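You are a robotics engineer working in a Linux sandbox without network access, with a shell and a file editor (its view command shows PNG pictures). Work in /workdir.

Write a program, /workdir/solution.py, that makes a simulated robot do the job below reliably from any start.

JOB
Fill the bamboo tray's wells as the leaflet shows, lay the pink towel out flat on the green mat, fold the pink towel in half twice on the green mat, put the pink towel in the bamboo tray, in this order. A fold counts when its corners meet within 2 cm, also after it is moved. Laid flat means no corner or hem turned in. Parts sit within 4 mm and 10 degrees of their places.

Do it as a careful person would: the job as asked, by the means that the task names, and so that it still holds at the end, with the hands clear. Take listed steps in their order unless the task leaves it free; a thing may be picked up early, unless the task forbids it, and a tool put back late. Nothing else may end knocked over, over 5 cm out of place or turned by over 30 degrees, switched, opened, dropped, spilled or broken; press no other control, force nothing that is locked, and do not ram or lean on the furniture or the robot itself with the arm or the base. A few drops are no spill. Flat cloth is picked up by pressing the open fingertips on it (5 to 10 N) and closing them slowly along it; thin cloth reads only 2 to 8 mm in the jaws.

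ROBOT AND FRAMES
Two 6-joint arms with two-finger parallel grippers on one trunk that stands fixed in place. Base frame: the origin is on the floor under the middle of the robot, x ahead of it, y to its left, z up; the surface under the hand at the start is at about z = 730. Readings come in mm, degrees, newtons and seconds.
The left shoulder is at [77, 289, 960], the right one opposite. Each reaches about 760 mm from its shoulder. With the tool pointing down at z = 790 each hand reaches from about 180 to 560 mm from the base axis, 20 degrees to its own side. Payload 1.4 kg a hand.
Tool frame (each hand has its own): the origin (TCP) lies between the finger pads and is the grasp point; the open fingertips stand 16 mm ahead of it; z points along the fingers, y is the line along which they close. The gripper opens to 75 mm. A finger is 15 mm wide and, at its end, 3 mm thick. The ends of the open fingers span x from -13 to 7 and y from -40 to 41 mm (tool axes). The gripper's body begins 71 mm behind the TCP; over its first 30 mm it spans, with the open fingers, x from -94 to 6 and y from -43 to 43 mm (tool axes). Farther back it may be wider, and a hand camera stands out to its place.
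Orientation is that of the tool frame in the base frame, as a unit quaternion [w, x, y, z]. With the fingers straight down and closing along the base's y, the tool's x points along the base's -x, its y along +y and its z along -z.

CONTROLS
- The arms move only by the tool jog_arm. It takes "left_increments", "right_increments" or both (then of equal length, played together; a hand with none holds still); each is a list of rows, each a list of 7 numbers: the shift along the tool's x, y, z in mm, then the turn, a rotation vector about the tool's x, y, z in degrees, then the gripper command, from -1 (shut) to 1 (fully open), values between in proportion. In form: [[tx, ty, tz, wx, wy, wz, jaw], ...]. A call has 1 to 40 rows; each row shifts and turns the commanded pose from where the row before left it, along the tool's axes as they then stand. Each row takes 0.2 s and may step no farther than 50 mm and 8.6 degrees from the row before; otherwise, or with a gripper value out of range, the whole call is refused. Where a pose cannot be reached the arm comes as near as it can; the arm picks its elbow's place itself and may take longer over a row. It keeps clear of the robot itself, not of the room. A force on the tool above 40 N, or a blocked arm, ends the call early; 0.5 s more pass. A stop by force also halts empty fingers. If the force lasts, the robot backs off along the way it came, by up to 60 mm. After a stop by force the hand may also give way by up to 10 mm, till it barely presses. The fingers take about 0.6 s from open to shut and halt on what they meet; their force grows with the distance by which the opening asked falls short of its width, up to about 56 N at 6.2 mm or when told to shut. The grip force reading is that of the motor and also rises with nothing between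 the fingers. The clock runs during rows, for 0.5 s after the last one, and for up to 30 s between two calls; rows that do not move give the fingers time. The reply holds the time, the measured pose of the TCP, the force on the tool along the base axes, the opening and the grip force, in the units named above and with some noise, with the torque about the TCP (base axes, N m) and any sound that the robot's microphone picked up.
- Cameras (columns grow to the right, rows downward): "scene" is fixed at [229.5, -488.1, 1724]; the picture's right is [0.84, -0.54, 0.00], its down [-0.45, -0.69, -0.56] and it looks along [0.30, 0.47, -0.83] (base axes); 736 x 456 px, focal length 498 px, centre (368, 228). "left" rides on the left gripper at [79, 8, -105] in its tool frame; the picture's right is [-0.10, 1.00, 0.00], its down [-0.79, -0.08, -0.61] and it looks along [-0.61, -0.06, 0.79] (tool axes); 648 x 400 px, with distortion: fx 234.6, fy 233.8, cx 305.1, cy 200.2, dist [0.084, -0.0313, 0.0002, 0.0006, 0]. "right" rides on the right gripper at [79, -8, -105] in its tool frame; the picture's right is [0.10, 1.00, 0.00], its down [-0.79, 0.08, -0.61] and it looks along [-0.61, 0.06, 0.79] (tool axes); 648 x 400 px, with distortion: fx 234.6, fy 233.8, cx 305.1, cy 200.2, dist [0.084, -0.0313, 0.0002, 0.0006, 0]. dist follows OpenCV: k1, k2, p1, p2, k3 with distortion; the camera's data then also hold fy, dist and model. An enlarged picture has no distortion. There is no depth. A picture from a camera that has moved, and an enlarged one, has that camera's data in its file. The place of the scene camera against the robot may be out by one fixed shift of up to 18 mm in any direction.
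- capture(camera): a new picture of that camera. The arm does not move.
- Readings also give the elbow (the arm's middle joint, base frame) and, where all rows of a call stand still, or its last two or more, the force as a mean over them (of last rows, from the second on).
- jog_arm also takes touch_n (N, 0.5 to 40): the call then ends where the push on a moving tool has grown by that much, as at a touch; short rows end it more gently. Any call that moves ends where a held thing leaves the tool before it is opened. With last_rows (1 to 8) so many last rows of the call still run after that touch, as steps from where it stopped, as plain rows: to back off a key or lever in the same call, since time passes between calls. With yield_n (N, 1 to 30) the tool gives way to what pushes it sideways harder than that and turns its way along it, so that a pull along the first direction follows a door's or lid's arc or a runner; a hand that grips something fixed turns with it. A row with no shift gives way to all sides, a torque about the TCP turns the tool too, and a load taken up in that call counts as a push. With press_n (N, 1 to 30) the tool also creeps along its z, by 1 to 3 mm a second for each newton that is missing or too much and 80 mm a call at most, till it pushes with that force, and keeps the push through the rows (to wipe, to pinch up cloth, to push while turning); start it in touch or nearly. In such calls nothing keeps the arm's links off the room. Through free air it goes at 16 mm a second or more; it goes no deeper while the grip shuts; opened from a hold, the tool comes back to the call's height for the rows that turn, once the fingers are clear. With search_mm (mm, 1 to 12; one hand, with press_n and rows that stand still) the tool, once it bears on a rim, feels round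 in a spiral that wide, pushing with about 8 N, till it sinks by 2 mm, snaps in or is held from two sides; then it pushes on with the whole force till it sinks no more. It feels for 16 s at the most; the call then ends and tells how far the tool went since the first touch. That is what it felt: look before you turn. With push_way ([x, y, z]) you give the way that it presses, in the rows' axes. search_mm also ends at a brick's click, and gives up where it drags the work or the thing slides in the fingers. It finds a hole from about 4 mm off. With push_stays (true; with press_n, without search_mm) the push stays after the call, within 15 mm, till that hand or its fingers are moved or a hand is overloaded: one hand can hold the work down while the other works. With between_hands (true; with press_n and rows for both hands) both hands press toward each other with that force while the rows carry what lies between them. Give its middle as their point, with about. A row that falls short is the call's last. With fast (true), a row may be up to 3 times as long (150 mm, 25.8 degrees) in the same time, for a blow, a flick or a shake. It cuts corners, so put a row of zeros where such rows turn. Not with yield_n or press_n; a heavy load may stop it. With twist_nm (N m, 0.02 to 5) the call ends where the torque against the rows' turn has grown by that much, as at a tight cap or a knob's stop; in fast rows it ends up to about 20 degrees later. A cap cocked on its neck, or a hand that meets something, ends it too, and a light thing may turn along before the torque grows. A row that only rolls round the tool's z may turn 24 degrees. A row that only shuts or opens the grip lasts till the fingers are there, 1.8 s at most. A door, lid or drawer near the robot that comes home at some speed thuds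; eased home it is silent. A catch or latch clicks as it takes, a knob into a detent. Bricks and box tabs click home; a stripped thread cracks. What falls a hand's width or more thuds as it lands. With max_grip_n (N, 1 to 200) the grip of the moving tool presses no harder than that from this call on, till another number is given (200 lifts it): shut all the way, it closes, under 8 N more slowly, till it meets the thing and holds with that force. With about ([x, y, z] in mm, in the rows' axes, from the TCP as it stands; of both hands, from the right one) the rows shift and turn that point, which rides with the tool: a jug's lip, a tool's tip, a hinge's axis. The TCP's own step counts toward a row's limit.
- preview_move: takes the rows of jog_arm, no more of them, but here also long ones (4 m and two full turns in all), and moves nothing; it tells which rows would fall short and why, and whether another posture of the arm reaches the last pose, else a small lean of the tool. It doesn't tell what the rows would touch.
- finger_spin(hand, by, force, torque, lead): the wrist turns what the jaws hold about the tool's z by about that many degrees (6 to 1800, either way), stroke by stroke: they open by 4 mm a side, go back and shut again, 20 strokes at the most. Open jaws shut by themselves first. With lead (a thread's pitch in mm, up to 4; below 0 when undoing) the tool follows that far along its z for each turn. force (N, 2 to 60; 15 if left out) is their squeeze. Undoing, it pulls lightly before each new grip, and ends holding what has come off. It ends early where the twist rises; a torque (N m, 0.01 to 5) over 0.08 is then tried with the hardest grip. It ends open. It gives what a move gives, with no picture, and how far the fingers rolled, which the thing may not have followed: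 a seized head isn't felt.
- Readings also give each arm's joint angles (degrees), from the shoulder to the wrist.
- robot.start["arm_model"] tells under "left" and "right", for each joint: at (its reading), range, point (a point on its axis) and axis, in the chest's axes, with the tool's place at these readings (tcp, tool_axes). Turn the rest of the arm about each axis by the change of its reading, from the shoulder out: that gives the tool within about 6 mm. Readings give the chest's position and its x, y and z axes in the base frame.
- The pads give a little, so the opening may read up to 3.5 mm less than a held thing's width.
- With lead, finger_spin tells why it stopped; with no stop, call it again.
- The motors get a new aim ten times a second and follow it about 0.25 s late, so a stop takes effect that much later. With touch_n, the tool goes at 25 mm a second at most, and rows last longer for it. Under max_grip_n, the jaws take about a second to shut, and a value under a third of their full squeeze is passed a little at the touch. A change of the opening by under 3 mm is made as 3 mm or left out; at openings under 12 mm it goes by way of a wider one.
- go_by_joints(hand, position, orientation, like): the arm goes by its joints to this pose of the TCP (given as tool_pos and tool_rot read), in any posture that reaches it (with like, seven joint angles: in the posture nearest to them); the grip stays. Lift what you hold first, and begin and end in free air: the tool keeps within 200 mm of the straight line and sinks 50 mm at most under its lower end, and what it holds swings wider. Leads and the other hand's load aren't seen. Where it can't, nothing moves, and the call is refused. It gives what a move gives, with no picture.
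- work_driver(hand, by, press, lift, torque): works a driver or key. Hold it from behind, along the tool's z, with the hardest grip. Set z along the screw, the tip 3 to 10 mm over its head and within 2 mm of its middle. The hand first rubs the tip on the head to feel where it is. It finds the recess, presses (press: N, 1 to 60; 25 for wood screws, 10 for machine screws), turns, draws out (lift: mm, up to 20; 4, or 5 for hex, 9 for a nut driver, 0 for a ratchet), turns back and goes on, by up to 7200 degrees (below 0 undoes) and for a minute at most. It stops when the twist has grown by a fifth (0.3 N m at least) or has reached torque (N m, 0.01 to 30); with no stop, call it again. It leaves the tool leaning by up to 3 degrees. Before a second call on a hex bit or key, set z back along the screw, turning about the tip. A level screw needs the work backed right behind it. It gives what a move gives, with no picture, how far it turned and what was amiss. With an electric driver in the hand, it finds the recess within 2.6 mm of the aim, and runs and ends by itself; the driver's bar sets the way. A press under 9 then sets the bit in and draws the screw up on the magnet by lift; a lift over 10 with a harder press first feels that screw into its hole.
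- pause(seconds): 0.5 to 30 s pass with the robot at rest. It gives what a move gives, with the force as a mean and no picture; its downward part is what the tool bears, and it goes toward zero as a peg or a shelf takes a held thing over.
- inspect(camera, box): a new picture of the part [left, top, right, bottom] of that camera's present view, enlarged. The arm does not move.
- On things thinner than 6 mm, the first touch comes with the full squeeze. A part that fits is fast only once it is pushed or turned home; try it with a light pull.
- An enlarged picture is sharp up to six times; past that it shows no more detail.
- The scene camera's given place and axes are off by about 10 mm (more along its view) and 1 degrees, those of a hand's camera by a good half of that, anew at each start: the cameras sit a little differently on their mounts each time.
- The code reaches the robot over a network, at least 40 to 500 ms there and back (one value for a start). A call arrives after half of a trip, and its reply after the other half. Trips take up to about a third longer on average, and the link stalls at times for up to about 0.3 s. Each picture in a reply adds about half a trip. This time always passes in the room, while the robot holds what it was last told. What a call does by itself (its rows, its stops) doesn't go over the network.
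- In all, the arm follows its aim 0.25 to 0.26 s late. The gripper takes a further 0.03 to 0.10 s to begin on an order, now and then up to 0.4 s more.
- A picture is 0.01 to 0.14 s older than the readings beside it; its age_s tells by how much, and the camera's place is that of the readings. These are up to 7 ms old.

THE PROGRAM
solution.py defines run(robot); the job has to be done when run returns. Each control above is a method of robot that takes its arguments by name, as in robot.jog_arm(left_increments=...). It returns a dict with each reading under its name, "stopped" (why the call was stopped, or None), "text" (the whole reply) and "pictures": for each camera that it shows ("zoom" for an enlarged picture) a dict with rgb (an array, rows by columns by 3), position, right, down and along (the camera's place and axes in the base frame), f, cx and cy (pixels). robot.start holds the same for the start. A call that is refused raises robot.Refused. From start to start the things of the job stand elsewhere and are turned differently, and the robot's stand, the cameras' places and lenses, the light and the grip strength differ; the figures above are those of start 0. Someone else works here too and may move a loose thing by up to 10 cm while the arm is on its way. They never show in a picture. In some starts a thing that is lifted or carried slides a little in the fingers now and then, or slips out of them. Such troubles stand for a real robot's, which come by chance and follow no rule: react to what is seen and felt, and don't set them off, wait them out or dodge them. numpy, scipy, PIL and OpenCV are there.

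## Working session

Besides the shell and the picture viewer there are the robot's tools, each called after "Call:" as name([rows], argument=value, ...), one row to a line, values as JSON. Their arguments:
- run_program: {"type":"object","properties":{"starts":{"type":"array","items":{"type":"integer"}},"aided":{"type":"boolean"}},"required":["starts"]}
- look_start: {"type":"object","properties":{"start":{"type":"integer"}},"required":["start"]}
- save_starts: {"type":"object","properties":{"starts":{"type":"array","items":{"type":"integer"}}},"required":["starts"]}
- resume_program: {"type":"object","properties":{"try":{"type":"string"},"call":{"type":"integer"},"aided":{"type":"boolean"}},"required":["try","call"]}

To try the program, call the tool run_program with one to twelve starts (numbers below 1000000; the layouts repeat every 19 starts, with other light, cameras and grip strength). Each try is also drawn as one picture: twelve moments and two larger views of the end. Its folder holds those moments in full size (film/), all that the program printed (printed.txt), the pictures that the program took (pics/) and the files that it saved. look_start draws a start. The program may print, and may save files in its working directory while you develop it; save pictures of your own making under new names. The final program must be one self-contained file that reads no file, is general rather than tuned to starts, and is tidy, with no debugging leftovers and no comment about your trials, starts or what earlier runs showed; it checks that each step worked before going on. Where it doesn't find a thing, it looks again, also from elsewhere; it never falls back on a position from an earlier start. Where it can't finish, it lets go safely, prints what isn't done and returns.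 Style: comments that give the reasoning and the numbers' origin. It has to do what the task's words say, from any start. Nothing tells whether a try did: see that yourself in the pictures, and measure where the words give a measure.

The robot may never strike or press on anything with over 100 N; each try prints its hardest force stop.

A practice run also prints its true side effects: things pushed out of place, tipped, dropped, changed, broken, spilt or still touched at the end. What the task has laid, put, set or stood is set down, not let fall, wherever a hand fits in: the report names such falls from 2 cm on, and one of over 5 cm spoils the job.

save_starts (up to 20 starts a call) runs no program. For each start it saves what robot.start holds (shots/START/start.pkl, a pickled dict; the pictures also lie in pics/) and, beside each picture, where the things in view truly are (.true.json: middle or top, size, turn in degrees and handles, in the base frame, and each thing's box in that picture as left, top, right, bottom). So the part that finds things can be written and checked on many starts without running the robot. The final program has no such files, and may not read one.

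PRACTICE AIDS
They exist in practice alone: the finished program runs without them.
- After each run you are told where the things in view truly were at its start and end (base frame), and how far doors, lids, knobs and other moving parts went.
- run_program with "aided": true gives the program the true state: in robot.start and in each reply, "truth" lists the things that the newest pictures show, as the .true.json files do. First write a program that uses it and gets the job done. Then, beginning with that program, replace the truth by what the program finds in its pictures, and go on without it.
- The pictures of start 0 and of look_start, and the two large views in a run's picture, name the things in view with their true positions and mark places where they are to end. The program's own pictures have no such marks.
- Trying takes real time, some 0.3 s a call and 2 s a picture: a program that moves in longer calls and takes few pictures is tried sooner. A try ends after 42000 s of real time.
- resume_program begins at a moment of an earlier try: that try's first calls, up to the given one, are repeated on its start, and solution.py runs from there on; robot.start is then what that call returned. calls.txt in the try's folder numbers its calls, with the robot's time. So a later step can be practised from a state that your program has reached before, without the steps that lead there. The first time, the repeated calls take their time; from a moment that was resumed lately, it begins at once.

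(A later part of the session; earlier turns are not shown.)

```bash
cd /workdir; python qs.py 101; wc -l p*.py
```

```text
1_38 Y 34 T 57 S 105 S 114 S 114 |F -2,9 0,-9 w7.7 |U 0,-9 9,-14 -1,-6 m17 g12.7 ||undo4.0 55 S 62 S 106 S 105 S 105 S 113 |F 2,-10 -1,-14 w7.4 |U -2,-13 10,-20 3,-10 m22 g10.8 |B -2,-13 9,-20 -3,-14 m22 w11.3 |T 7,-7 19,-16 8,-6 m25 g5.3
1_39 Y 31 T 59 T 37 T 48 T 49 T 54 T 44 T 41 T 43 T 43 S 53 S 116 |F 2,-6 -4,-10 w7.2 |U 26,-3 -3,-9 8,-2 m30 g17.1 ||undo15.2 30 ||undo11.2 30 ||undo12.0 29 ||undo12.8 30 ||undo13.6 30 ||undo12.4 30 ||undo12.0 29 ||undo9.6 29 ||undo12.4 31 ||undo11.2 32 ||undo11.6 31 ||undo10.4 32 ||undo10.0
1_40 Y 35 T 62 S 113 S 111 S 114 |F -4,9 1,-11 w7.4 |U 1,-10 22,-10 9,-2 m24 g13.3 ||undo3.8 48 S 114 |F 9,-8 2,-11 w6.7 |U 2,-11 -12,-9 3,-11 m16 g15.3 |B 2,-11 -21,-15 2,-13 m26 w11.0 |T 8,-8 3,-18 -11,-21 m23 g2.3
1_41 Y 32 T 64 S 115 |F 2,-7 7,-5 w8.0 |U 2,-7 18,-4 4,-4 m18 g13.5 ||undo8.0 50 O S 51 O S 52 S 56 S 56 S 66 S 70 S 73 S 84 S 85 S 112 |F 3,-13 -3,-22 w7.6 |U 9,-26 -5,-21 -10,-20 m28 |B 7,-28 -4,-21 -12,-23 m29 w11.2 |T -9,-25 8,-29 -7,-23 m30 g3.3
1_42 Y
1_43 Y 33 T 58 S 106 S 111 S 115 |F -1,-13 2,-11 w7.4 |U -1,-13 9,-13 -9,-7 m19 g0.2 ||undo9.3 28 ||undo17.9 28 ||undo17.9 29 ||undo17.9 29 ||undo15.0 29 ||undo15.6 28 ||undo16.1 28 ||undo17.7 28 ||undo17.1 28 ||undo14.6 28 ||undo14.4 29 ||undo14.8 28 ||undo17.5 29 ||undo13.3 28 ||undo14.1 28 ||undo16.1 29 ||undo13.7 29 ||undo14.6 29 ||undo14.4 28 ||undo13.7
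1_44 X 33 T 59 S 113 S 113 S 113 |F 1,-23 -2,-13 w7.6 |U -1,-22 10,-13 -4,-6 m22 g15.2 ||undo7.2 29 T 33 T 35 T 35 T 35 T 37 36 T 38 T 37 37 T 40 T 37 T 37 T 36 34 T 37 T 38 T 37 T 33 T
1_45 X
1_46 Y 33 T 62 S 115 |F 1,-5 5,-5 w8.4 |U 1,-4 -88,8 -63,-7 m90 g-2.8 ||undo10.1 55 O S 107 S 115 |F 4,-10 1,-13 w7.0 |U 1,-12 21,-9 7,-1 m23 g14.6 |B 1,-12 19,-11 3,-4 m22 w11.9 |T 25,-4 8,-5 10,0 m25 g-3.5
1_47 X 30 T 60 S 111 S 104 S 105 S 113 |F -1,-17 0,-7 w7.9 |U -1,-16 5,-14 -14,-9 m20 g20.5 ||undo9.1 17 T 22 T 29 T 29 T 29 T 30 T 29 T 31 T 30 T 32 T 30 T 31 T 30 T 31 T 30 T 31 T 31 T 31 T
1_48 Y 35 T 61 S 108 109 S 102 S 99 S 98 S 97 S 99 S 100 T 97 T 98 T 74 T 50 T 38 T 40 T 36 T 49 T 42 T 59 S 61 T 76 S 99 T 57 T 64 T 62 T
1_49 Y 35 T 65 T 67 S 113 |F -6,7 2,-8 w6.6 |U 1,-8 -3,-7 -16,-6 m17 g15.6 ||undo7.3 51 O S 64 S 73 S 73 S 78 S 113 |F 3,-7 -1,-8 w8.7 |U -2,-7 10,-7 1,-2 m12 g9.7 |B -1,-7 10,-6 0,-2 m12 w10.0 |T 6,-4 15,-7 5,-9 m17 g3.7
     7 p0_doc.py
   144 p1_base.py
   487 p2_see.py
   380 p3_move.py
   498 p4_parts.py
   235 p5_towel.py
   556 p6_cloth.py
    28 p9_run.py
    14 ps.py
  2349 total
```

```bash
cd /workdir; cat p6_cloth.py
```

```text
# ---------------------------------------------------------------------------------------------
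# Handling cloth. Places here are those of the point between the fingertips.
# ---------------------------------------------------------------------------------------------

TIP = vec(-3, 0, TIP_AHEAD)  # the middle of the fingers' ends, in tool axes
LEANS = sorted(np.arange(-40, 76, 2.5), key=abs)
HOVER = 100.0  # over the mat, and so over the parts in their wells


def tip_pose(point, axes):
    return point - axes @ TIP, axes


def tip_of(rig, hand):
    place, axes = rig.pose(hand)
    return place + axes @ TIP


def within_reach(rig, hand, point, axes):
    """The pose with the fingertips at the point, leaned away from the shoulder or toward it, and
    if need be turned, no more than the arm needs."""
    best = -3, None  # the joints' limits and the margins allow for that much
    for swing, angle in itertools.product((0, -15, 15, -30, 30), LEANS):
        pose = tip_pose(point, leaning(turn(Z * swing) @ axes, point - ARM_BASE[hand], angle))
        best = max(best, (rig.room(hand, *pose), pose), key=lambda option: option[0])
        if best[0] > 1:
            break
    if best[1] is None:
        note("unreachable", hand, point, bearing(-axes[:, 0]))  # DEV
        raise Trouble(f"the towel's way is out of the {hand} arm's reach")
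    return best[1]


def carry(rig, paths, speed, **options):
    """Leads fingertips through (point, axes) waypoints. Cloth does not mind how the hand leans,
    so the axes give way wherever the arm could not follow otherwise."""
    keys = {hand: [(tip_of(rig, hand), rig.pose(hand)[1]), *path] for hand, path in paths.items()}
    legs = np.max([[length(b[0] - a[0]) for a, b in zip(path, path[1:])]
                   for path in keys.values()], 0)
    poses = {hand: [within_reach(rig, hand, a + part * (b - a),
                                 a_axes @ turn(part * turn_vector(a_axes.T @ b_axes)))
                    for (a, a_axes), (b, b_axes), leg in zip(path, path[1:], legs)
                    for part in np.linspace(0, 1, 2 + int(leg / 50))[1:]]
             for hand, path in keys.items()}
    return rig.move(poses, speed, **options)


def holds_cloth(rig, *hands):
    """Empty jaws read 0 mm; a single hem in them reads 2 mm."""
    return all(1 < rig.width[hand] < 20 for hand in hands)


def bring(rig, paths, speed, **options):
    """carry() for hands that hold the towel. True if they arrived and still hold it."""
    return carry(rig, paths, speed, **options) and holds_cloth(rig, *paths)


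def raise_cloth(rig, hands, height):
    """Lifts what has just been pinched. Pressing leaves the command a degree or two off the hand,
    which would throw a long call off by a centimetre; this short one brings the two together."""
    return bring(rig, {hand: [(at_height(tip_of(rig, hand), MAT_Z + height), rig.pose(hand)[1])]
                       for hand in hands}, 70)


def let_go(rig, hands, opening=44):
    """Opens slowly and draws the fingers out along their length, so that the pinched ridge can
    unroll behind them; then rises clear."""
    rig.grip({hand: np.linspace(0, opening, 4)[1:].clip(min(rig.width[hand], opening)) for hand in hands})
    back = {hand: tip_of(rig, hand) - 45 * rig.pose(hand)[1][:, 2] + 15 * Z for hand in hands}
    carry(rig, {hand: [(back[hand], rig.pose(hand)[1])] for hand in hands}, 60)
    carry(rig, {hand: [(back[hand] + 75 * Z, rig.pose(hand)[1])] for hand in hands}, 150)


def tray_gap(rig, points):
    """The least distance of the points from the tray, in plan."""
    return length(np.maximum(abs(from_base(rig.calibration.tray, points)[:, :2]) - TRAY_HALF, 0)).min()


Pinch = collections.namedtuple("Pinch", "cost hand point axes")


def plan_pinch(rig, hand, point, heading, leeway=0, pitch=0, lean=0 * Z):
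    """The tool axes nearest to this heading and pitch with which the hand can pinch at the point;
    the cost is how many degrees off they are, and infinite if there are none. Both fingertips
    must bear, so the hand is only rolled by what `lean` (degrees along a way) asks for."""
    options = [(abs(swing) * 0.6 + abs(tilt - pitch), swing, tilt)
               for swing in range(-leeway, leeway + 1, 10) for tilt in range(-30, 41, 5)]
    for cost, swing, tilt in sorted(options):
        axes = leaning(attitude(heading + swing, tilt), lean, length(lean))
        poses = [tip_pose(at_height(point, MAT_Z + up), axes) for up in (3, HOVER)]
        fingers = finger_points(poses[0], 54)
        if (all(rig.room(hand, *pose) > 1 for pose in poses)
                and (tray_gap(rig, fingers[fingers[:, 2] < RACK_Z + 4]) > 4 or not tray_gap(rig, [point]))):
            return Pinch(cost, hand, at_height(point, MAT_Z), axes)
    return Pinch(math.inf, hand, point, None)


def pinch(rig, cloth, plan, opening, force, radius, aim=lambda picture, point: (point, 0)):
    """Looks from close by whether the towel still lies as it did within `radius` of the planned
    point, presses the open fingertips on it and closes them slowly along it. `aim` may take a
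    better point, and a turn of the hand, from that picture. True if the jaws then hold cloth."""
    _, hand, point, axes = plan
    rig.travel({hand: tip_pose(point + HOVER * Z, axes)}, {hand: FULL_OPENING}, rest=2)
    picture = rig.look(hand)
    shift = cloth.shift_seen(picture, point, radius)
    if shift is None:
        return False
    point, swing = aim(picture, point + shift)
    if rig.room(hand, *tip_pose(point + 5 * Z, turn(Z * swing) @ axes)) > -1:
        axes = turn(Z * swing) @ axes
    # A finger's end reaches 10 mm to either side of its middle, so pitch makes one edge lower.
    above = tip_pose(point + (18 + 10 * abs(axes[2, 0]) + opening / 2 * abs(axes[2, 1])) * Z, axes)
    rig.move({hand: [above]}, 120, {hand: opening})
    rig.settle({hand: above}, within=1.5, tries=2)
    dev_pinch(rig, hand, "above", point)  # DEV
    for _ in range(4):  # friction can slow the creep, so it goes on till the hand sinks no more
        before = tip_of(rig, hand)[2]
        press_down(rig, hand, force, [opening] * 8)
        if tip_of(rig, hand)[2] > before - 1.5 or tip_of(rig, hand)[2] < MAT_Z + 2:
            break
    dev_pinch(rig, hand, "pressed", point)  # DEV
    # The ridge collapsing between the fingers can pass for a thing lost, which ends the call.
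    openings = np.linspace(opening, 0, 9)[1:]
    while len(openings) and not press_down(rig, hand, force, openings):
        openings = openings[1:][openings[1:] < rig.width[hand] - 2]
    dev_pinch(rig, hand, "shut", point)  # DEV
    return holds_cloth(rig, hand)


def release(rig):
    """Ends a move that has not gone as planned: whatever is still held is lowered to the mat, and
    the hands let go and rise clear."""
    holding = [hand for hand in HANDS if holds_cloth(rig, hand)]
    if any(tip_of(rig, hand)[2] > MAT_Z + 45 for hand in holding):
        carry(rig, {hand: [(at_height(tip_of(rig, hand), MAT_Z + 40),
                            attitude(bearing(-rig.pose(hand)[1][:, 0])))] for hand in holding}, 100)
    low = [hand for hand in HANDS if rig.width[hand] < 20 or tip_of(rig, hand)[2] < MAT_Z + 80]
    if low:
        let_go(rig, low)


# ---------------------------------------------------------------------------------------------
# Laying the towel out. The work frame has its origin under the middle of the flat towel's near
# hem, and the mat's axes.
# ---------------------------------------------------------------------------------------------

def footprint(work):
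    return to_base(work, [(u, v, MAT_Z) for u in np.linspace(0, TOWEL_SHORT, 7)
                          for v in np.linspace(-TOWEL_LONG / 2, TOWEL_LONG / 2, 7)])


def work_frame(rig):
    """The near hem lies 25 mm inside the mat, and no nearer than x = 258, where a hand's camera
    would meet the robot's beam. With the middle at y = 145 the left hand reaches the towel's right
    end to fold it and the right hand its middle to take it away; the tray may force it leftward."""
    mat = rig.calibration.mat
    u, v, _ = from_base(mat, (258, 145, 0))
    for v in np.arange(min(v, MAT_HALF[1] - 235), MAT_HALF[1] - 225, 5):
        work = to_base(mat, (max(u, 25 - MAT_HALF[0]), v, 0)) + mat[2] * Z
        if tray_gap(rig, footprint(work)) > 15:
            break
    return work


def plan_tip(rig, hand, tip, outward):
    """A heap's tip is pinched across its bisector, with the hand facing `outward` or the heap; in
    the latter case it is pitched forward, to keep the fingers' sloping backs off the heap."""
    return plan_pinch(rig, hand, tip.point + 22 * tip.inward,
                      bearing(tip.inward) + 180 * outward, 80, 0 if outward else 20)


def pinch_tip(rig, cloth, tip, plan):
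    """A tip that slips from between the fingers is tried again farther in, with a wider bite."""
    return any(pinch(rig, cloth, plan._replace(point=plan.point + more * tip.inward), 40 + 2 * more, 8, 60)
               for more in (0, 8))


def plan_hem_end(rig, hand, cloth, tip, way, outward):
    """The end of a hem that runs that way from the tip is pinched with the jaws closing along the
    hem, 30 mm from the corner. Squeezed on the bias, the weave would shear instead of rising."""
    way = max([unit(way), *tip.sides], key=lambda side: side @ unit(way) + 0.06 * (side @ unit(way) < 0.9999))
    inside = np.cross(way, Z) * SIDE[hand] * (1 if outward else -1)
    a, b = ((cloth.outline[length(cloth.outline - tip.point) < 70] - tip.point) @ axis for axis in (way, inside))
    a, b = a.min() + 32, min(b[abs(a - a.min() - 32) < 15], default=0)
    # Pitched forward, a fingertip bears on its rear edge, 10 mm behind its middle.
    return plan_pinch(rig, hand, tip.point + a * way + (b + (8 if outward else 18)) * inside,
                      bearing(inside) + 180 * outward, 30, 15)


def tow_goal(rig, hand, start, work, side):
    """Where a corner is towed to: along the near hem's place to the left (side 1) or the right,
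    by 340 mm if the mat, the tray and the arm's reach allow."""
    goals = to_base(work, [(max(40, 293 - work[0]), side * v, MAT_Z) for v in range(100, 340, 10)])
    for goal, farther in zip(goals, goals[1:]):
        if (length(goal - start) > 340 or tray_gap(rig, [farther]) < 35
                or abs(from_base(rig.calibration.mat, farther)[1]) > MAT_HALF[1] - 30
                or length((farther - ARM_BASE[hand])[:2]) > 500):
            break
    return goal


def tow(rig, hand, goal, work):
    """Draws a held corner low over the mat and leaves it at the goal. That pulls the heap out and
    straightens the hem from this corner to the next."""
    start, side = tip_of(rig, hand), np.sign(from_base(work, goal)[1])
    axes = attitude(work[2] - side * (90 if side == SIDE[hand] else 35), 15)
    # Bowing toward the robot, the way draws the heap's far end into reach.
    bend = vec(goal[0], (start[1] + goal[1]) / 2, MAT_Z + 70)
    if bring(rig, {hand: [(bend, axes), (goal + 45 * Z - 25 * side * Y, axes), (goal + 12 * Z, axes)]},
             130, rest=1):
        let_go(rig, [hand], 36)


def spread(rig, work, outward):
    """Lifts the towel by the held ends of a long hem and lays it down with the same face up,
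    dragging it a little so that it comes to lie smooth. The hem that is held ends as the far one
    if the hands face `outward`."""
    def way(*stages):
        # The hem is taut at this span: at each end 42 mm of it are in the jaws or beyond them.
        return {hand: [(to_base(work, (TOWEL_SHORT + 25 - u if outward else u, SIDE[hand] * (TOWEL_LONG / 2 - 42), MAT_Z + z)),
                        attitude(work[2], 15, SIDE[hand] * roll)) for u, z, roll in stages] for hand in HANDS}

    # The hanging hem is to touch down 50 mm beyond its place, if the leaflet leaves room for that.
    far = TOWEL_SHORT + 50
    if rig.leaflet is not None and not outward:
        foot = from_base(work, to_base(rig.leaflet, [(0, v, 0) for v in np.linspace(-1, 1, 15) * LEAFLET_HALF]))
        far = max(TOWEL_SHORT, min([far] + [u - 25 for u, v, _ in foot if abs(v) < TOWEL_LONG / 2 + 30]))
    if (raise_cloth(rig, HANDS, 50)
            and bring(rig, way((170, TOWEL_SHORT + 35, 0), (far, TOWEL_SHORT + 20, 0)), 130, rest=2)
            and dev_span(rig, "hang")  # DEV
            and bring(rig, way((far - 50, 245, 0), (110, 110, 0), (45, 42, 12), (15, 16, 18)), 130, rest=1)):
        dev_span(rig, "laid")  # DEV
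        return let_go(rig, HANDS, 40)
    # If one corner has slipped out, the other is towed aside, so that it does not end in a heap.
    for hand in HANDS:
        if holds_cloth(rig, hand) and not holds_cloth(rig, other(hand)):
            rig.travel({other(hand): rest_pose(other(hand))})
            tow(rig, hand, tow_goal(rig, hand, at_height(work, MAT_Z), work, SIDE[hand]), work)


def lay_out(rig, cloth, work, tried):
    """One move toward a flat towel: both hands spread it if they can take the ends of a long hem;
    otherwise one hand tows the tip that is most like a corner. `tried` holds the places pinched so
    far: they are avoided, and the more there are, the less likely a hem will do."""
    def staleness(*tips):
        return 12 * sum(length(tip.point - point) < 50 for tip in tips for point in tried)

    hems, options = long_hems(cloth), []
    for score, *tips in hems[:4]:
        way = tips[0].point - tips[1].point
        score -= staleness(*tips)
        if score > max(-45 - 8 * len(tried), hems[0][0] - 70) and length(way) > 320 and abs(bearing(way) - 90) < 70:
            outward = np.cross(way, cloth.outline.mean(0) - tips[1].point)[2] > 0
            plans = [plan_hem_end(rig, hand, cloth, tip, -SIDE[hand] * way, outward) for hand, tip in zip(HANDS, tips)]
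            note("PAIR", score, *[tip.point for tip in tips], outward, [p.cost for p in plans])  # DEV
            cost = sum(plan.cost for plan in plans)
            if cost < 110:
                options.append((cost / 2 - score, tips, plans, outward))
    if options:
        _, tips, plans, outward = min(options, key=lambda option: option[0])
        tried += [tip.point for tip in tips]
        rig.travel({"right": rest_pose("right")})
        if all(any(pinch(rig, cloth, plan, opening, 8, 70) for opening in (44, 54)) for plan in plans):
            spread(rig, work, outward)
        return
    # A corner is sharp and sticks far out. It should go a long way, and away from the heap.
    for tip, (hand, side) in itertools.product(cloth.tips(), (("right", -1), ("left", -1), ("left", 1))):
        goal = tow_goal(rig, hand, tip.point, work, side)
        cost = (tip.blunt + staleness(tip) - length(cloth.outline - tip.point).max()
                + max(0, 340 - length(goal - tip.point))**2 / 300 + 25 * (hand == "left") + 25 * (side > 0)
                - 70 * unit(goal - tip.point) @ unit(tip.point - cloth.outline.mean(0)))
        if not near_other(hand, tip.point):
            options += [(cost + plan.cost / 2, tip, plan, goal)
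< truncated lines 276-301 >
... plans = [plan_pinch(rig, hand, end - 14 * SIDE[hand] * sheet.along, bearing(-SIDE[hand] * sheet.along))
             for hand, end in zip(HANDS, sheet.corners.mean(1)[::-1])]
    if max(plan.cost for plan in plans) == math.inf:
        return False
    rig.travel({"right": rest_pose("right")})
    if all(pinch(rig, cloth, plan, 50, 8, 260, middle) for plan in plans):
        span = length((tip_of(rig, "left") - tip_of(rig, "right"))[:2])

        def way(*stages):
            return {hand: [(to_base(work, (u, SIDE[hand] * span / 2, MAT_Z + z)),
                            leaning(attitude(work[2] - 90 * SIDE[hand]), -toward(work[2]), lean))
                           for u, z, lean in stages] for hand in HANDS}

        # The hems graze the mat at first, so that they trail instead of curling under. The top
        # layer is on the inside of the bend at the jaws and gains 9 mm there; leaning lessens that.
        if (raise_cloth(rig, HANDS, 40) and raise_cloth(rig, HANDS, 160)
                and bring(rig, way((-30, 155, 0)), 110, rest=3)
                and dev_hang(rig)  # DEV
                and bring(rig, way((-15, 136, 0), (60, 105, 5), (105, 62, 18), (132, 37, 28), (150, 17, 32)), 110, rest=1)):
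            dev_f1(rig, "down")  # DEV
            let_go(rig, HANDS, 40)
    return True


# The pinch for the second fold: its distance from the strip's end and from its open side, and the
# opening. The outer fingertip just bears on the hems. Ten millimetres farther in, the flap beyond
# the jaws would be too heavy to unroll when it is let go.
FLAP_INSET, FLAP_SIDE, FLAP_OPENING = 33, 60, 56


def fold_across(rig, cloth, strip):
    """The second fold. The left hand pinches a ridge across both layers at the strip's right end
    and turns that end over onto the left one. False if it cannot reach."""
    def inside(corner, hem, inset):
        return corner + FLAP_SIDE * hem + inset * np.cross(Z, hem)

    def aim(picture, point):
        corner, hem = corner_seen(picture, mat, strip.corners[0, 0] + point - plan.point, -strip.along, hems[0])
        note("AIM", (inside(corner, hem, FLAP_INSET) - point) @ np.stack([strip.along, strip.across]).T, wrap(bearing(hem) - bearing(hems[0])))  # DEV
        return inside(corner, hem, FLAP_INSET), wrap(bearing(hem) - bearing(hems[0]))

    # The strip is a little bowed, so each end is reckoned from its own hem.
    mat, hems = rig.calibration.mat, unit(strip.corners[:, 1] - strip.corners[:, 0])
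    plan = plan_pinch(rig, "left", inside(strip.corners[0, 0], hems[0], FLAP_INSET), bearing(hems[0]))
    if plan.cost == math.inf:
        return False
    rig.travel({"right": rest_pose("right")})
    if not pinch(rig, cloth, plan, FLAP_OPENING, 10, 200, aim):
        return True
    start, axes = at_height(tip_of(rig, "left"), MAT_Z), rig.pose("left")[1]

    def way(corner, hem, *stages):
        """Let go, the ridge and the flap beyond it unroll by their length less what has slipped
        under the fingertips, and 5 mm away from the open side. The farther the hand leans over, the
        less the two layers part in doing so; 55 degrees is all that the gripper's body allows."""
        goal = inside(corner, hem, 13 - FLAP_INSET - FLAP_OPENING / 2) - 5 * hem
        return [(start + part * (goal - start) + z * Z, leaning(attitude(bearing(heading)), np.cross(heading, Z), lean))
                for part, z, lean in stages for heading in [(1 - part) * -axes[:, 0] + part * hem]]

    # The pinch and the turning drag the strip by about 15 mm, so its left end is measured when the
    # hand is nearly there.
    corner = strip.corners[1, 0] + start - plan.point - 15 * strip.along
    over = way(corner, hems[1], (0.2, 88, 16), (0.45, 110, 38), (0.75, 82, 55), (0.9, 52, 55), (0.99, 36, 55))
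    # Two layers read 6 mm or more in the jaws, and one 4 mm; then the end is put back.
    if not (bring(rig, {"left": [(start + 12 * strip.along + 35 * Z, axes)]}, 70) and rig.width["left"] > 5):
        note("ONE LAYER", rig.width["left"])  # DEV
        carry(rig, {"left": [(start - 5 * strip.along + 15 * Z, axes)]}, 70)
        return True
    if not bring(rig, {"left": over}, 100, rest=2):
        return True
    guess = corner  # DEV
    corner, hem = corner_seen(rig.look("left"), mat, corner, strip.along, hems[1])
    dev_end(rig, strip, guess, corner, wrap(bearing(hem) - bearing(hems[1])))  # DEV
    down, = way(corner, hem, (1, 23, 55))
    if bring(rig, {"left": [down]}, 40, rest=1):
        rig.settle({"left": within_reach(rig, "left", *down)}, 2, 2)
        note("W", rig.width["left"], tip_of(rig, "left") - down[0])  # DEV
        let_go(rig, ["left"])
        dev_look(rig, "unrolled", strip.along)  # DEV
    return True


def undo_across(rig, cloth, packet, work):
    """Undoes a poor second fold. The left hand takes the two upper layers by their hems, lifts them
    till the strip hangs, and lays it down leftward. False if it cannot reach."""
    if UNDO == "X":  # DEV
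        return dev_undo_x(rig, cloth, packet, work)  # DEV
    # Both fingertips bear on the top layer even if it is 2 cm short; 48 mm gather two layers.
    plan = plan_pinch(rig, "left", packet.corners[1].mean(0) - 48 * packet.along, bearing(packet.across))
    if plan.cost == math.inf:
        return False
    rig.travel({"right": rest_pose("right")})
    if pinch(rig, cloth, plan, 48, 10, 200) and raise_cloth(rig, ["left"], 35):
        def way(*stages):
            return {"left": [(to_base(work, (80, v, MAT_Z + z)), attitude(work[2])) for v, z in stages]}

        # The strip hangs 350 mm from the jaws; its hems graze the mat at first, and so trail.
        note("UNDO w", rig.width["left"]); tw("undo lifted")  # DEV
        if (bring(rig, way((100, 130), (20, 200), (-70, 290), (-170, 385)), 130, rest=3)
                and dev_span(rig, "undo hang")  # DEV
                and bring(rig, way((-170, 350), (-120, 295), (50, 130), (135, 50), (165, 17)), 130, rest=1)):
            let_go(rig, ["left"])
    return True


def undo_along(rig, cloth, strip, work):
    """Undoes a poor first fold: both hands spread the towel by the hem of its top layer. With so
    small a bite, so near the hem, the layer below stays behind. False if they cannot reach."""
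    plans = [plan_pinch(rig, hand, corner - 26 * SIDE[hand] * strip.along + 12 * strip.across,
                        bearing(strip.across), 30, 15) for hand, corner in zip(HANDS, strip.corners[::-1, 0])]
    if max(plan.cost for plan in plans) == math.inf:
        return False
    note("OPEN", [plan.cost for plan in plans])  # DEV
    rig.travel({"right": rest_pose("right")})
    if all(any(pinch(rig, cloth, plan, opening, 8, 70) for opening in (34, 38)) for plan in plans):
        spread(rig, work, False)
    return True


# The packet is pinched this far off its middle, toward the side with the four corners; any farther
# from the jaws, the lowest of them would droop and be turned under when it is laid down.
OFF_MIDDLE = 16


def plan_packet(rig, hems, along):
    """The packet is taken by its four hems, which keeps its corners together; by its crease it
    would fan open. One fingertip bears on top of it and the other, by a lean of 12 degrees, on the
    mat 5 mm before the hems. Gives the pinch, and the headings of the packet, hems first, as it
    lies and as it is to lie in the tray; they count on from each other the way the wrist can turn."""
    point, tray, options = hems - 32 * along + OFF_MIDDLE * np.cross(Z, along), rig.calibration.tray, []
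    for side, end in itertools.product((90, -90), (90, -90)):
        plans, headings = [], []
        for at, angle in ((point, bearing(along)), (to_base(tray, (0, -26, 0)), tray[2] + end)):
            plans.append(plan_pinch(rig, "right", at, angle + side, lean=-12 * toward(angle)))
            radial = bearing(at - ARM_BASE["right"])
            headings.append(radial + wrap(angle + side - radial) - side)
        # The crease, which is let down first, had better hang at the end away from the parts.
        options.append((plans[0].cost + min(plans[1].cost, 60) / 2 + 20 * (end < 0), plans[0], side, *headings))
    return min(options, key=lambda option: option[0])[1:]


def slide_packet(rig, packet, work):
    """The left hand presses its open fingertips on the packet and slides it within the right hand's
    reach, turning it till its hems face that arm. Cloth clings to cloth more than to the mat, so the
    layers move as one, except that the top one gives way toward the crease. So the packet never
    goes crease first: it goes sideways from the table's edge, turns, and only then goes right."""
    turned = wrap(-135 - bearing(packet.along))
    for y in range(130, 300, 15):
        way = vec(work[0] + 150, y, MAT_Z) - packet.middle
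        stages = [(packet.middle + way * (ramp(part, 0, 0.4), ramp(part, 0.4, 1), 0), part * turned)
                  for part in np.linspace(0, 1, 6)]
        if tray_gap(rig, np.vstack([circle(place, 130, 16)[:, 0] for place, _ in stages])) > 5:
            break

    def poses(heading, z):
        return [tip_pose(place + z * Z, attitude(heading + angle)) for place, angle in stages]

    heading = max(range(-180, 180, 15), key=lambda h: min(rig.room("left", *pose) for pose in poses(h, 15)))
    rig.travel({"left": poses(heading, HOVER)[0], "right": rest_pose("right")}, {"left": FULL_OPENING})
    rig.move({"left": poses(heading, 4 * LAYER + 10)[:1]}, 120)
    press_down(rig, "left", 3, [FULL_OPENING] * 8)
    note("SLIDE", stages[-1], heading, tip_of(rig, "left"))  # DEV
    rig.move({"left": poses(heading, tip_of(rig, "left")[2] - MAT_Z)[1:]}, 130, press_n=3)
    note("SLID", tip_of(rig, "left"), rig.reply["left_ft_force"])  # DEV
    rig.shift({"left": 90 * Z}, 120)
    return stages[-1][0], turn(Z * turned) @ packet.along


def carry_packet(rig, cloth, packet, plan, side, first, last):
    """Lifts the packet till it hangs clear of the parts, and lays it into the tray crease first."""
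    def stage(crease, heading, ahead, z):
        return (at_height(crease + ahead * toward(heading) + OFF_MIDDLE * toward(heading + 90), MAT_Z + z),
                leaning(attitude(heading + side), -toward(heading), 12))

    # Four layers in a ridge read 11 to 13 mm; with less, the lowest has been left behind.
    rig.travel({"left": rest_pose("left")})
    dev_quad("before", packet.along)  # DEV
    if not (pinch(rig, cloth, plan, 74, 8, 200) and rig.width["right"] > 9 and raise_cloth(rig, ["right"], 35)):
        return packet.middle, packet.along
    # The middle of the tray's floor is at v = -26. The fingertips end 155 mm from the crease.
    goal = to_base(rig.calibration.tray, (0, -26, MAT_Z))
    start, end = packet.corners[0].mean(0), goal - 106 * toward(last)
    way = [stage(start, first, 140, 90), stage(start, first, 90, 155), stage(start, first, 50, 215)]
    way += [stage(start + part * (end - start), first + part * (last - first), 50 * (1 - part), 240)
            for part in (0.2, 0.4, 0.6, 0.8, 1)]
    if (bring(rig, {"right": way}, 130, rest=3)
            and bring(rig, {"right": [stage(end, last, ahead, z) for ahead, z in
                                      ((10, 175), (40, 140), (85, 105), (133, 60), (155, 27))]}, 100, rest=1)):
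        note("W", rig.width["right"])  # DEV
        let_go(rig, ["right"], 54)
        dev_look(rig, "free", toward(last), "right")  # DEV
    return goal, toward(last)


def in_tray(rig, cloth):
    u, v, _ = from_base(rig.calibration.tray, cloth.outline).T
    note("INTRAY", u.min(), u.max(), v.min(), v.max())  # DEV
    return max(abs(u).max() - TRAY_HALF[0], -v.min() - TRAY_HALF[1], v.max() - RACK_FROM_V - 10) < 20


def put_away(rig, cloth, packet, work):
    """Takes the packet into the tray, or else within reach of the hand that can. Gives where its
    middle is then, and the way from its crease to its hems."""
    plan, *headings = plan_packet(rig, packet.corners[1].mean(0), packet.along)
    note("PUT", plan.cost, *headings)  # DEV
    if plan.cost > 20:
        return slide_packet(rig, packet, work)
    return carry_packet(rig, cloth, packet, plan, *headings)


def fold_towel(rig, expected):
    """Lays the towel out, folds it twice and puts it in the tray; gives how far apart its corners
    are there. It is looked at after every move, and its outline tells whether to go on, to try that
    move again, or to undo the folds and begin anew."""
    # Bounds of the long and the short sides and of a corner's gap after each step. A fold that is
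    # 2 cm off makes the outline 1 cm larger. The loose ones tell a poor fold from a heap.
    shapes = (((390, 430), (258, 290), 13), ((385, 430), (122, 158), 18), ((185, 240), (122, 175), 30))
    loose_strip, loose_packet = ((330, 440), (100, 195), 45), ((160, 270), (100, 200), 50)
    done, folds, way, tried = 0, 0, Y, []  # steps that have worked; folds made, well or poorly
    for hand in HANDS:  # told only to shut, the jaws often halt on the ridge with a fifth of that
        rig.grip({hand: FULL_OPENING}, max_grip_n=50)
    for moves_left in range(26, 0, -1):
        cloth = see_towel(rig, expected, 2**folds)
        sheet, work = Sheet(cloth, way), work_frame(rig)
        dev_sheet(rig, done, cloth, sheet)  # DEV
        if done == 3:
            view_tray(rig)
            if in_tray(rig, cloth):
                return corners_apart(rig, sheet, TRAY_FLOOR_Z)
        # Moving it may part the corners by a little more. Starting anew takes up to ten moves.
        if (done < 3 and sheet.measures(*shapes[done])
                and (done < 2 or moves_left < 10 or corners_apart(rig, sheet, MAT_Z) < 18.5)):
            done += 1
        elif done and not sheet.measures(*shapes[done - 1]):
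            done = 0
        expected, way = footprint(work), Y
        try:
            if done == 3:
                middle, way = put_away(rig, cloth, sheet, work)
                expected = circle(middle, 130, 12)[:, 0]
            elif done == 2 and fold_across(rig, cloth, sheet):
                folds, expected = 2, circle(sheet.middle + 100 * sheet.along, 130, 12)[:, 0]
            elif done == 1 and fold_along(rig, cloth, sheet, work):
                folds, expected = 1, expected[:28] + 25 * toward(work[2])
            elif folds and sheet.measures(*loose_packet) and undo_across(rig, cloth, sheet, work):
                done, folds, expected = 0, 1, expected[:28]
            elif folds and sheet.measures(*loose_strip) and undo_along(rig, cloth, sheet, work):
                done, folds = 0, 1
            else:
                done = folds = 0
                lay_out(rig, cloth, work, tried)
        except Trouble as trouble:
            print(f"A move was broken off ({trouble}); the next look shows what has come of it.")
            note("TROUBLE", trouble)  # DEV
        release(rig)
    raise Trouble("the towel does not come to lie as it should")
```

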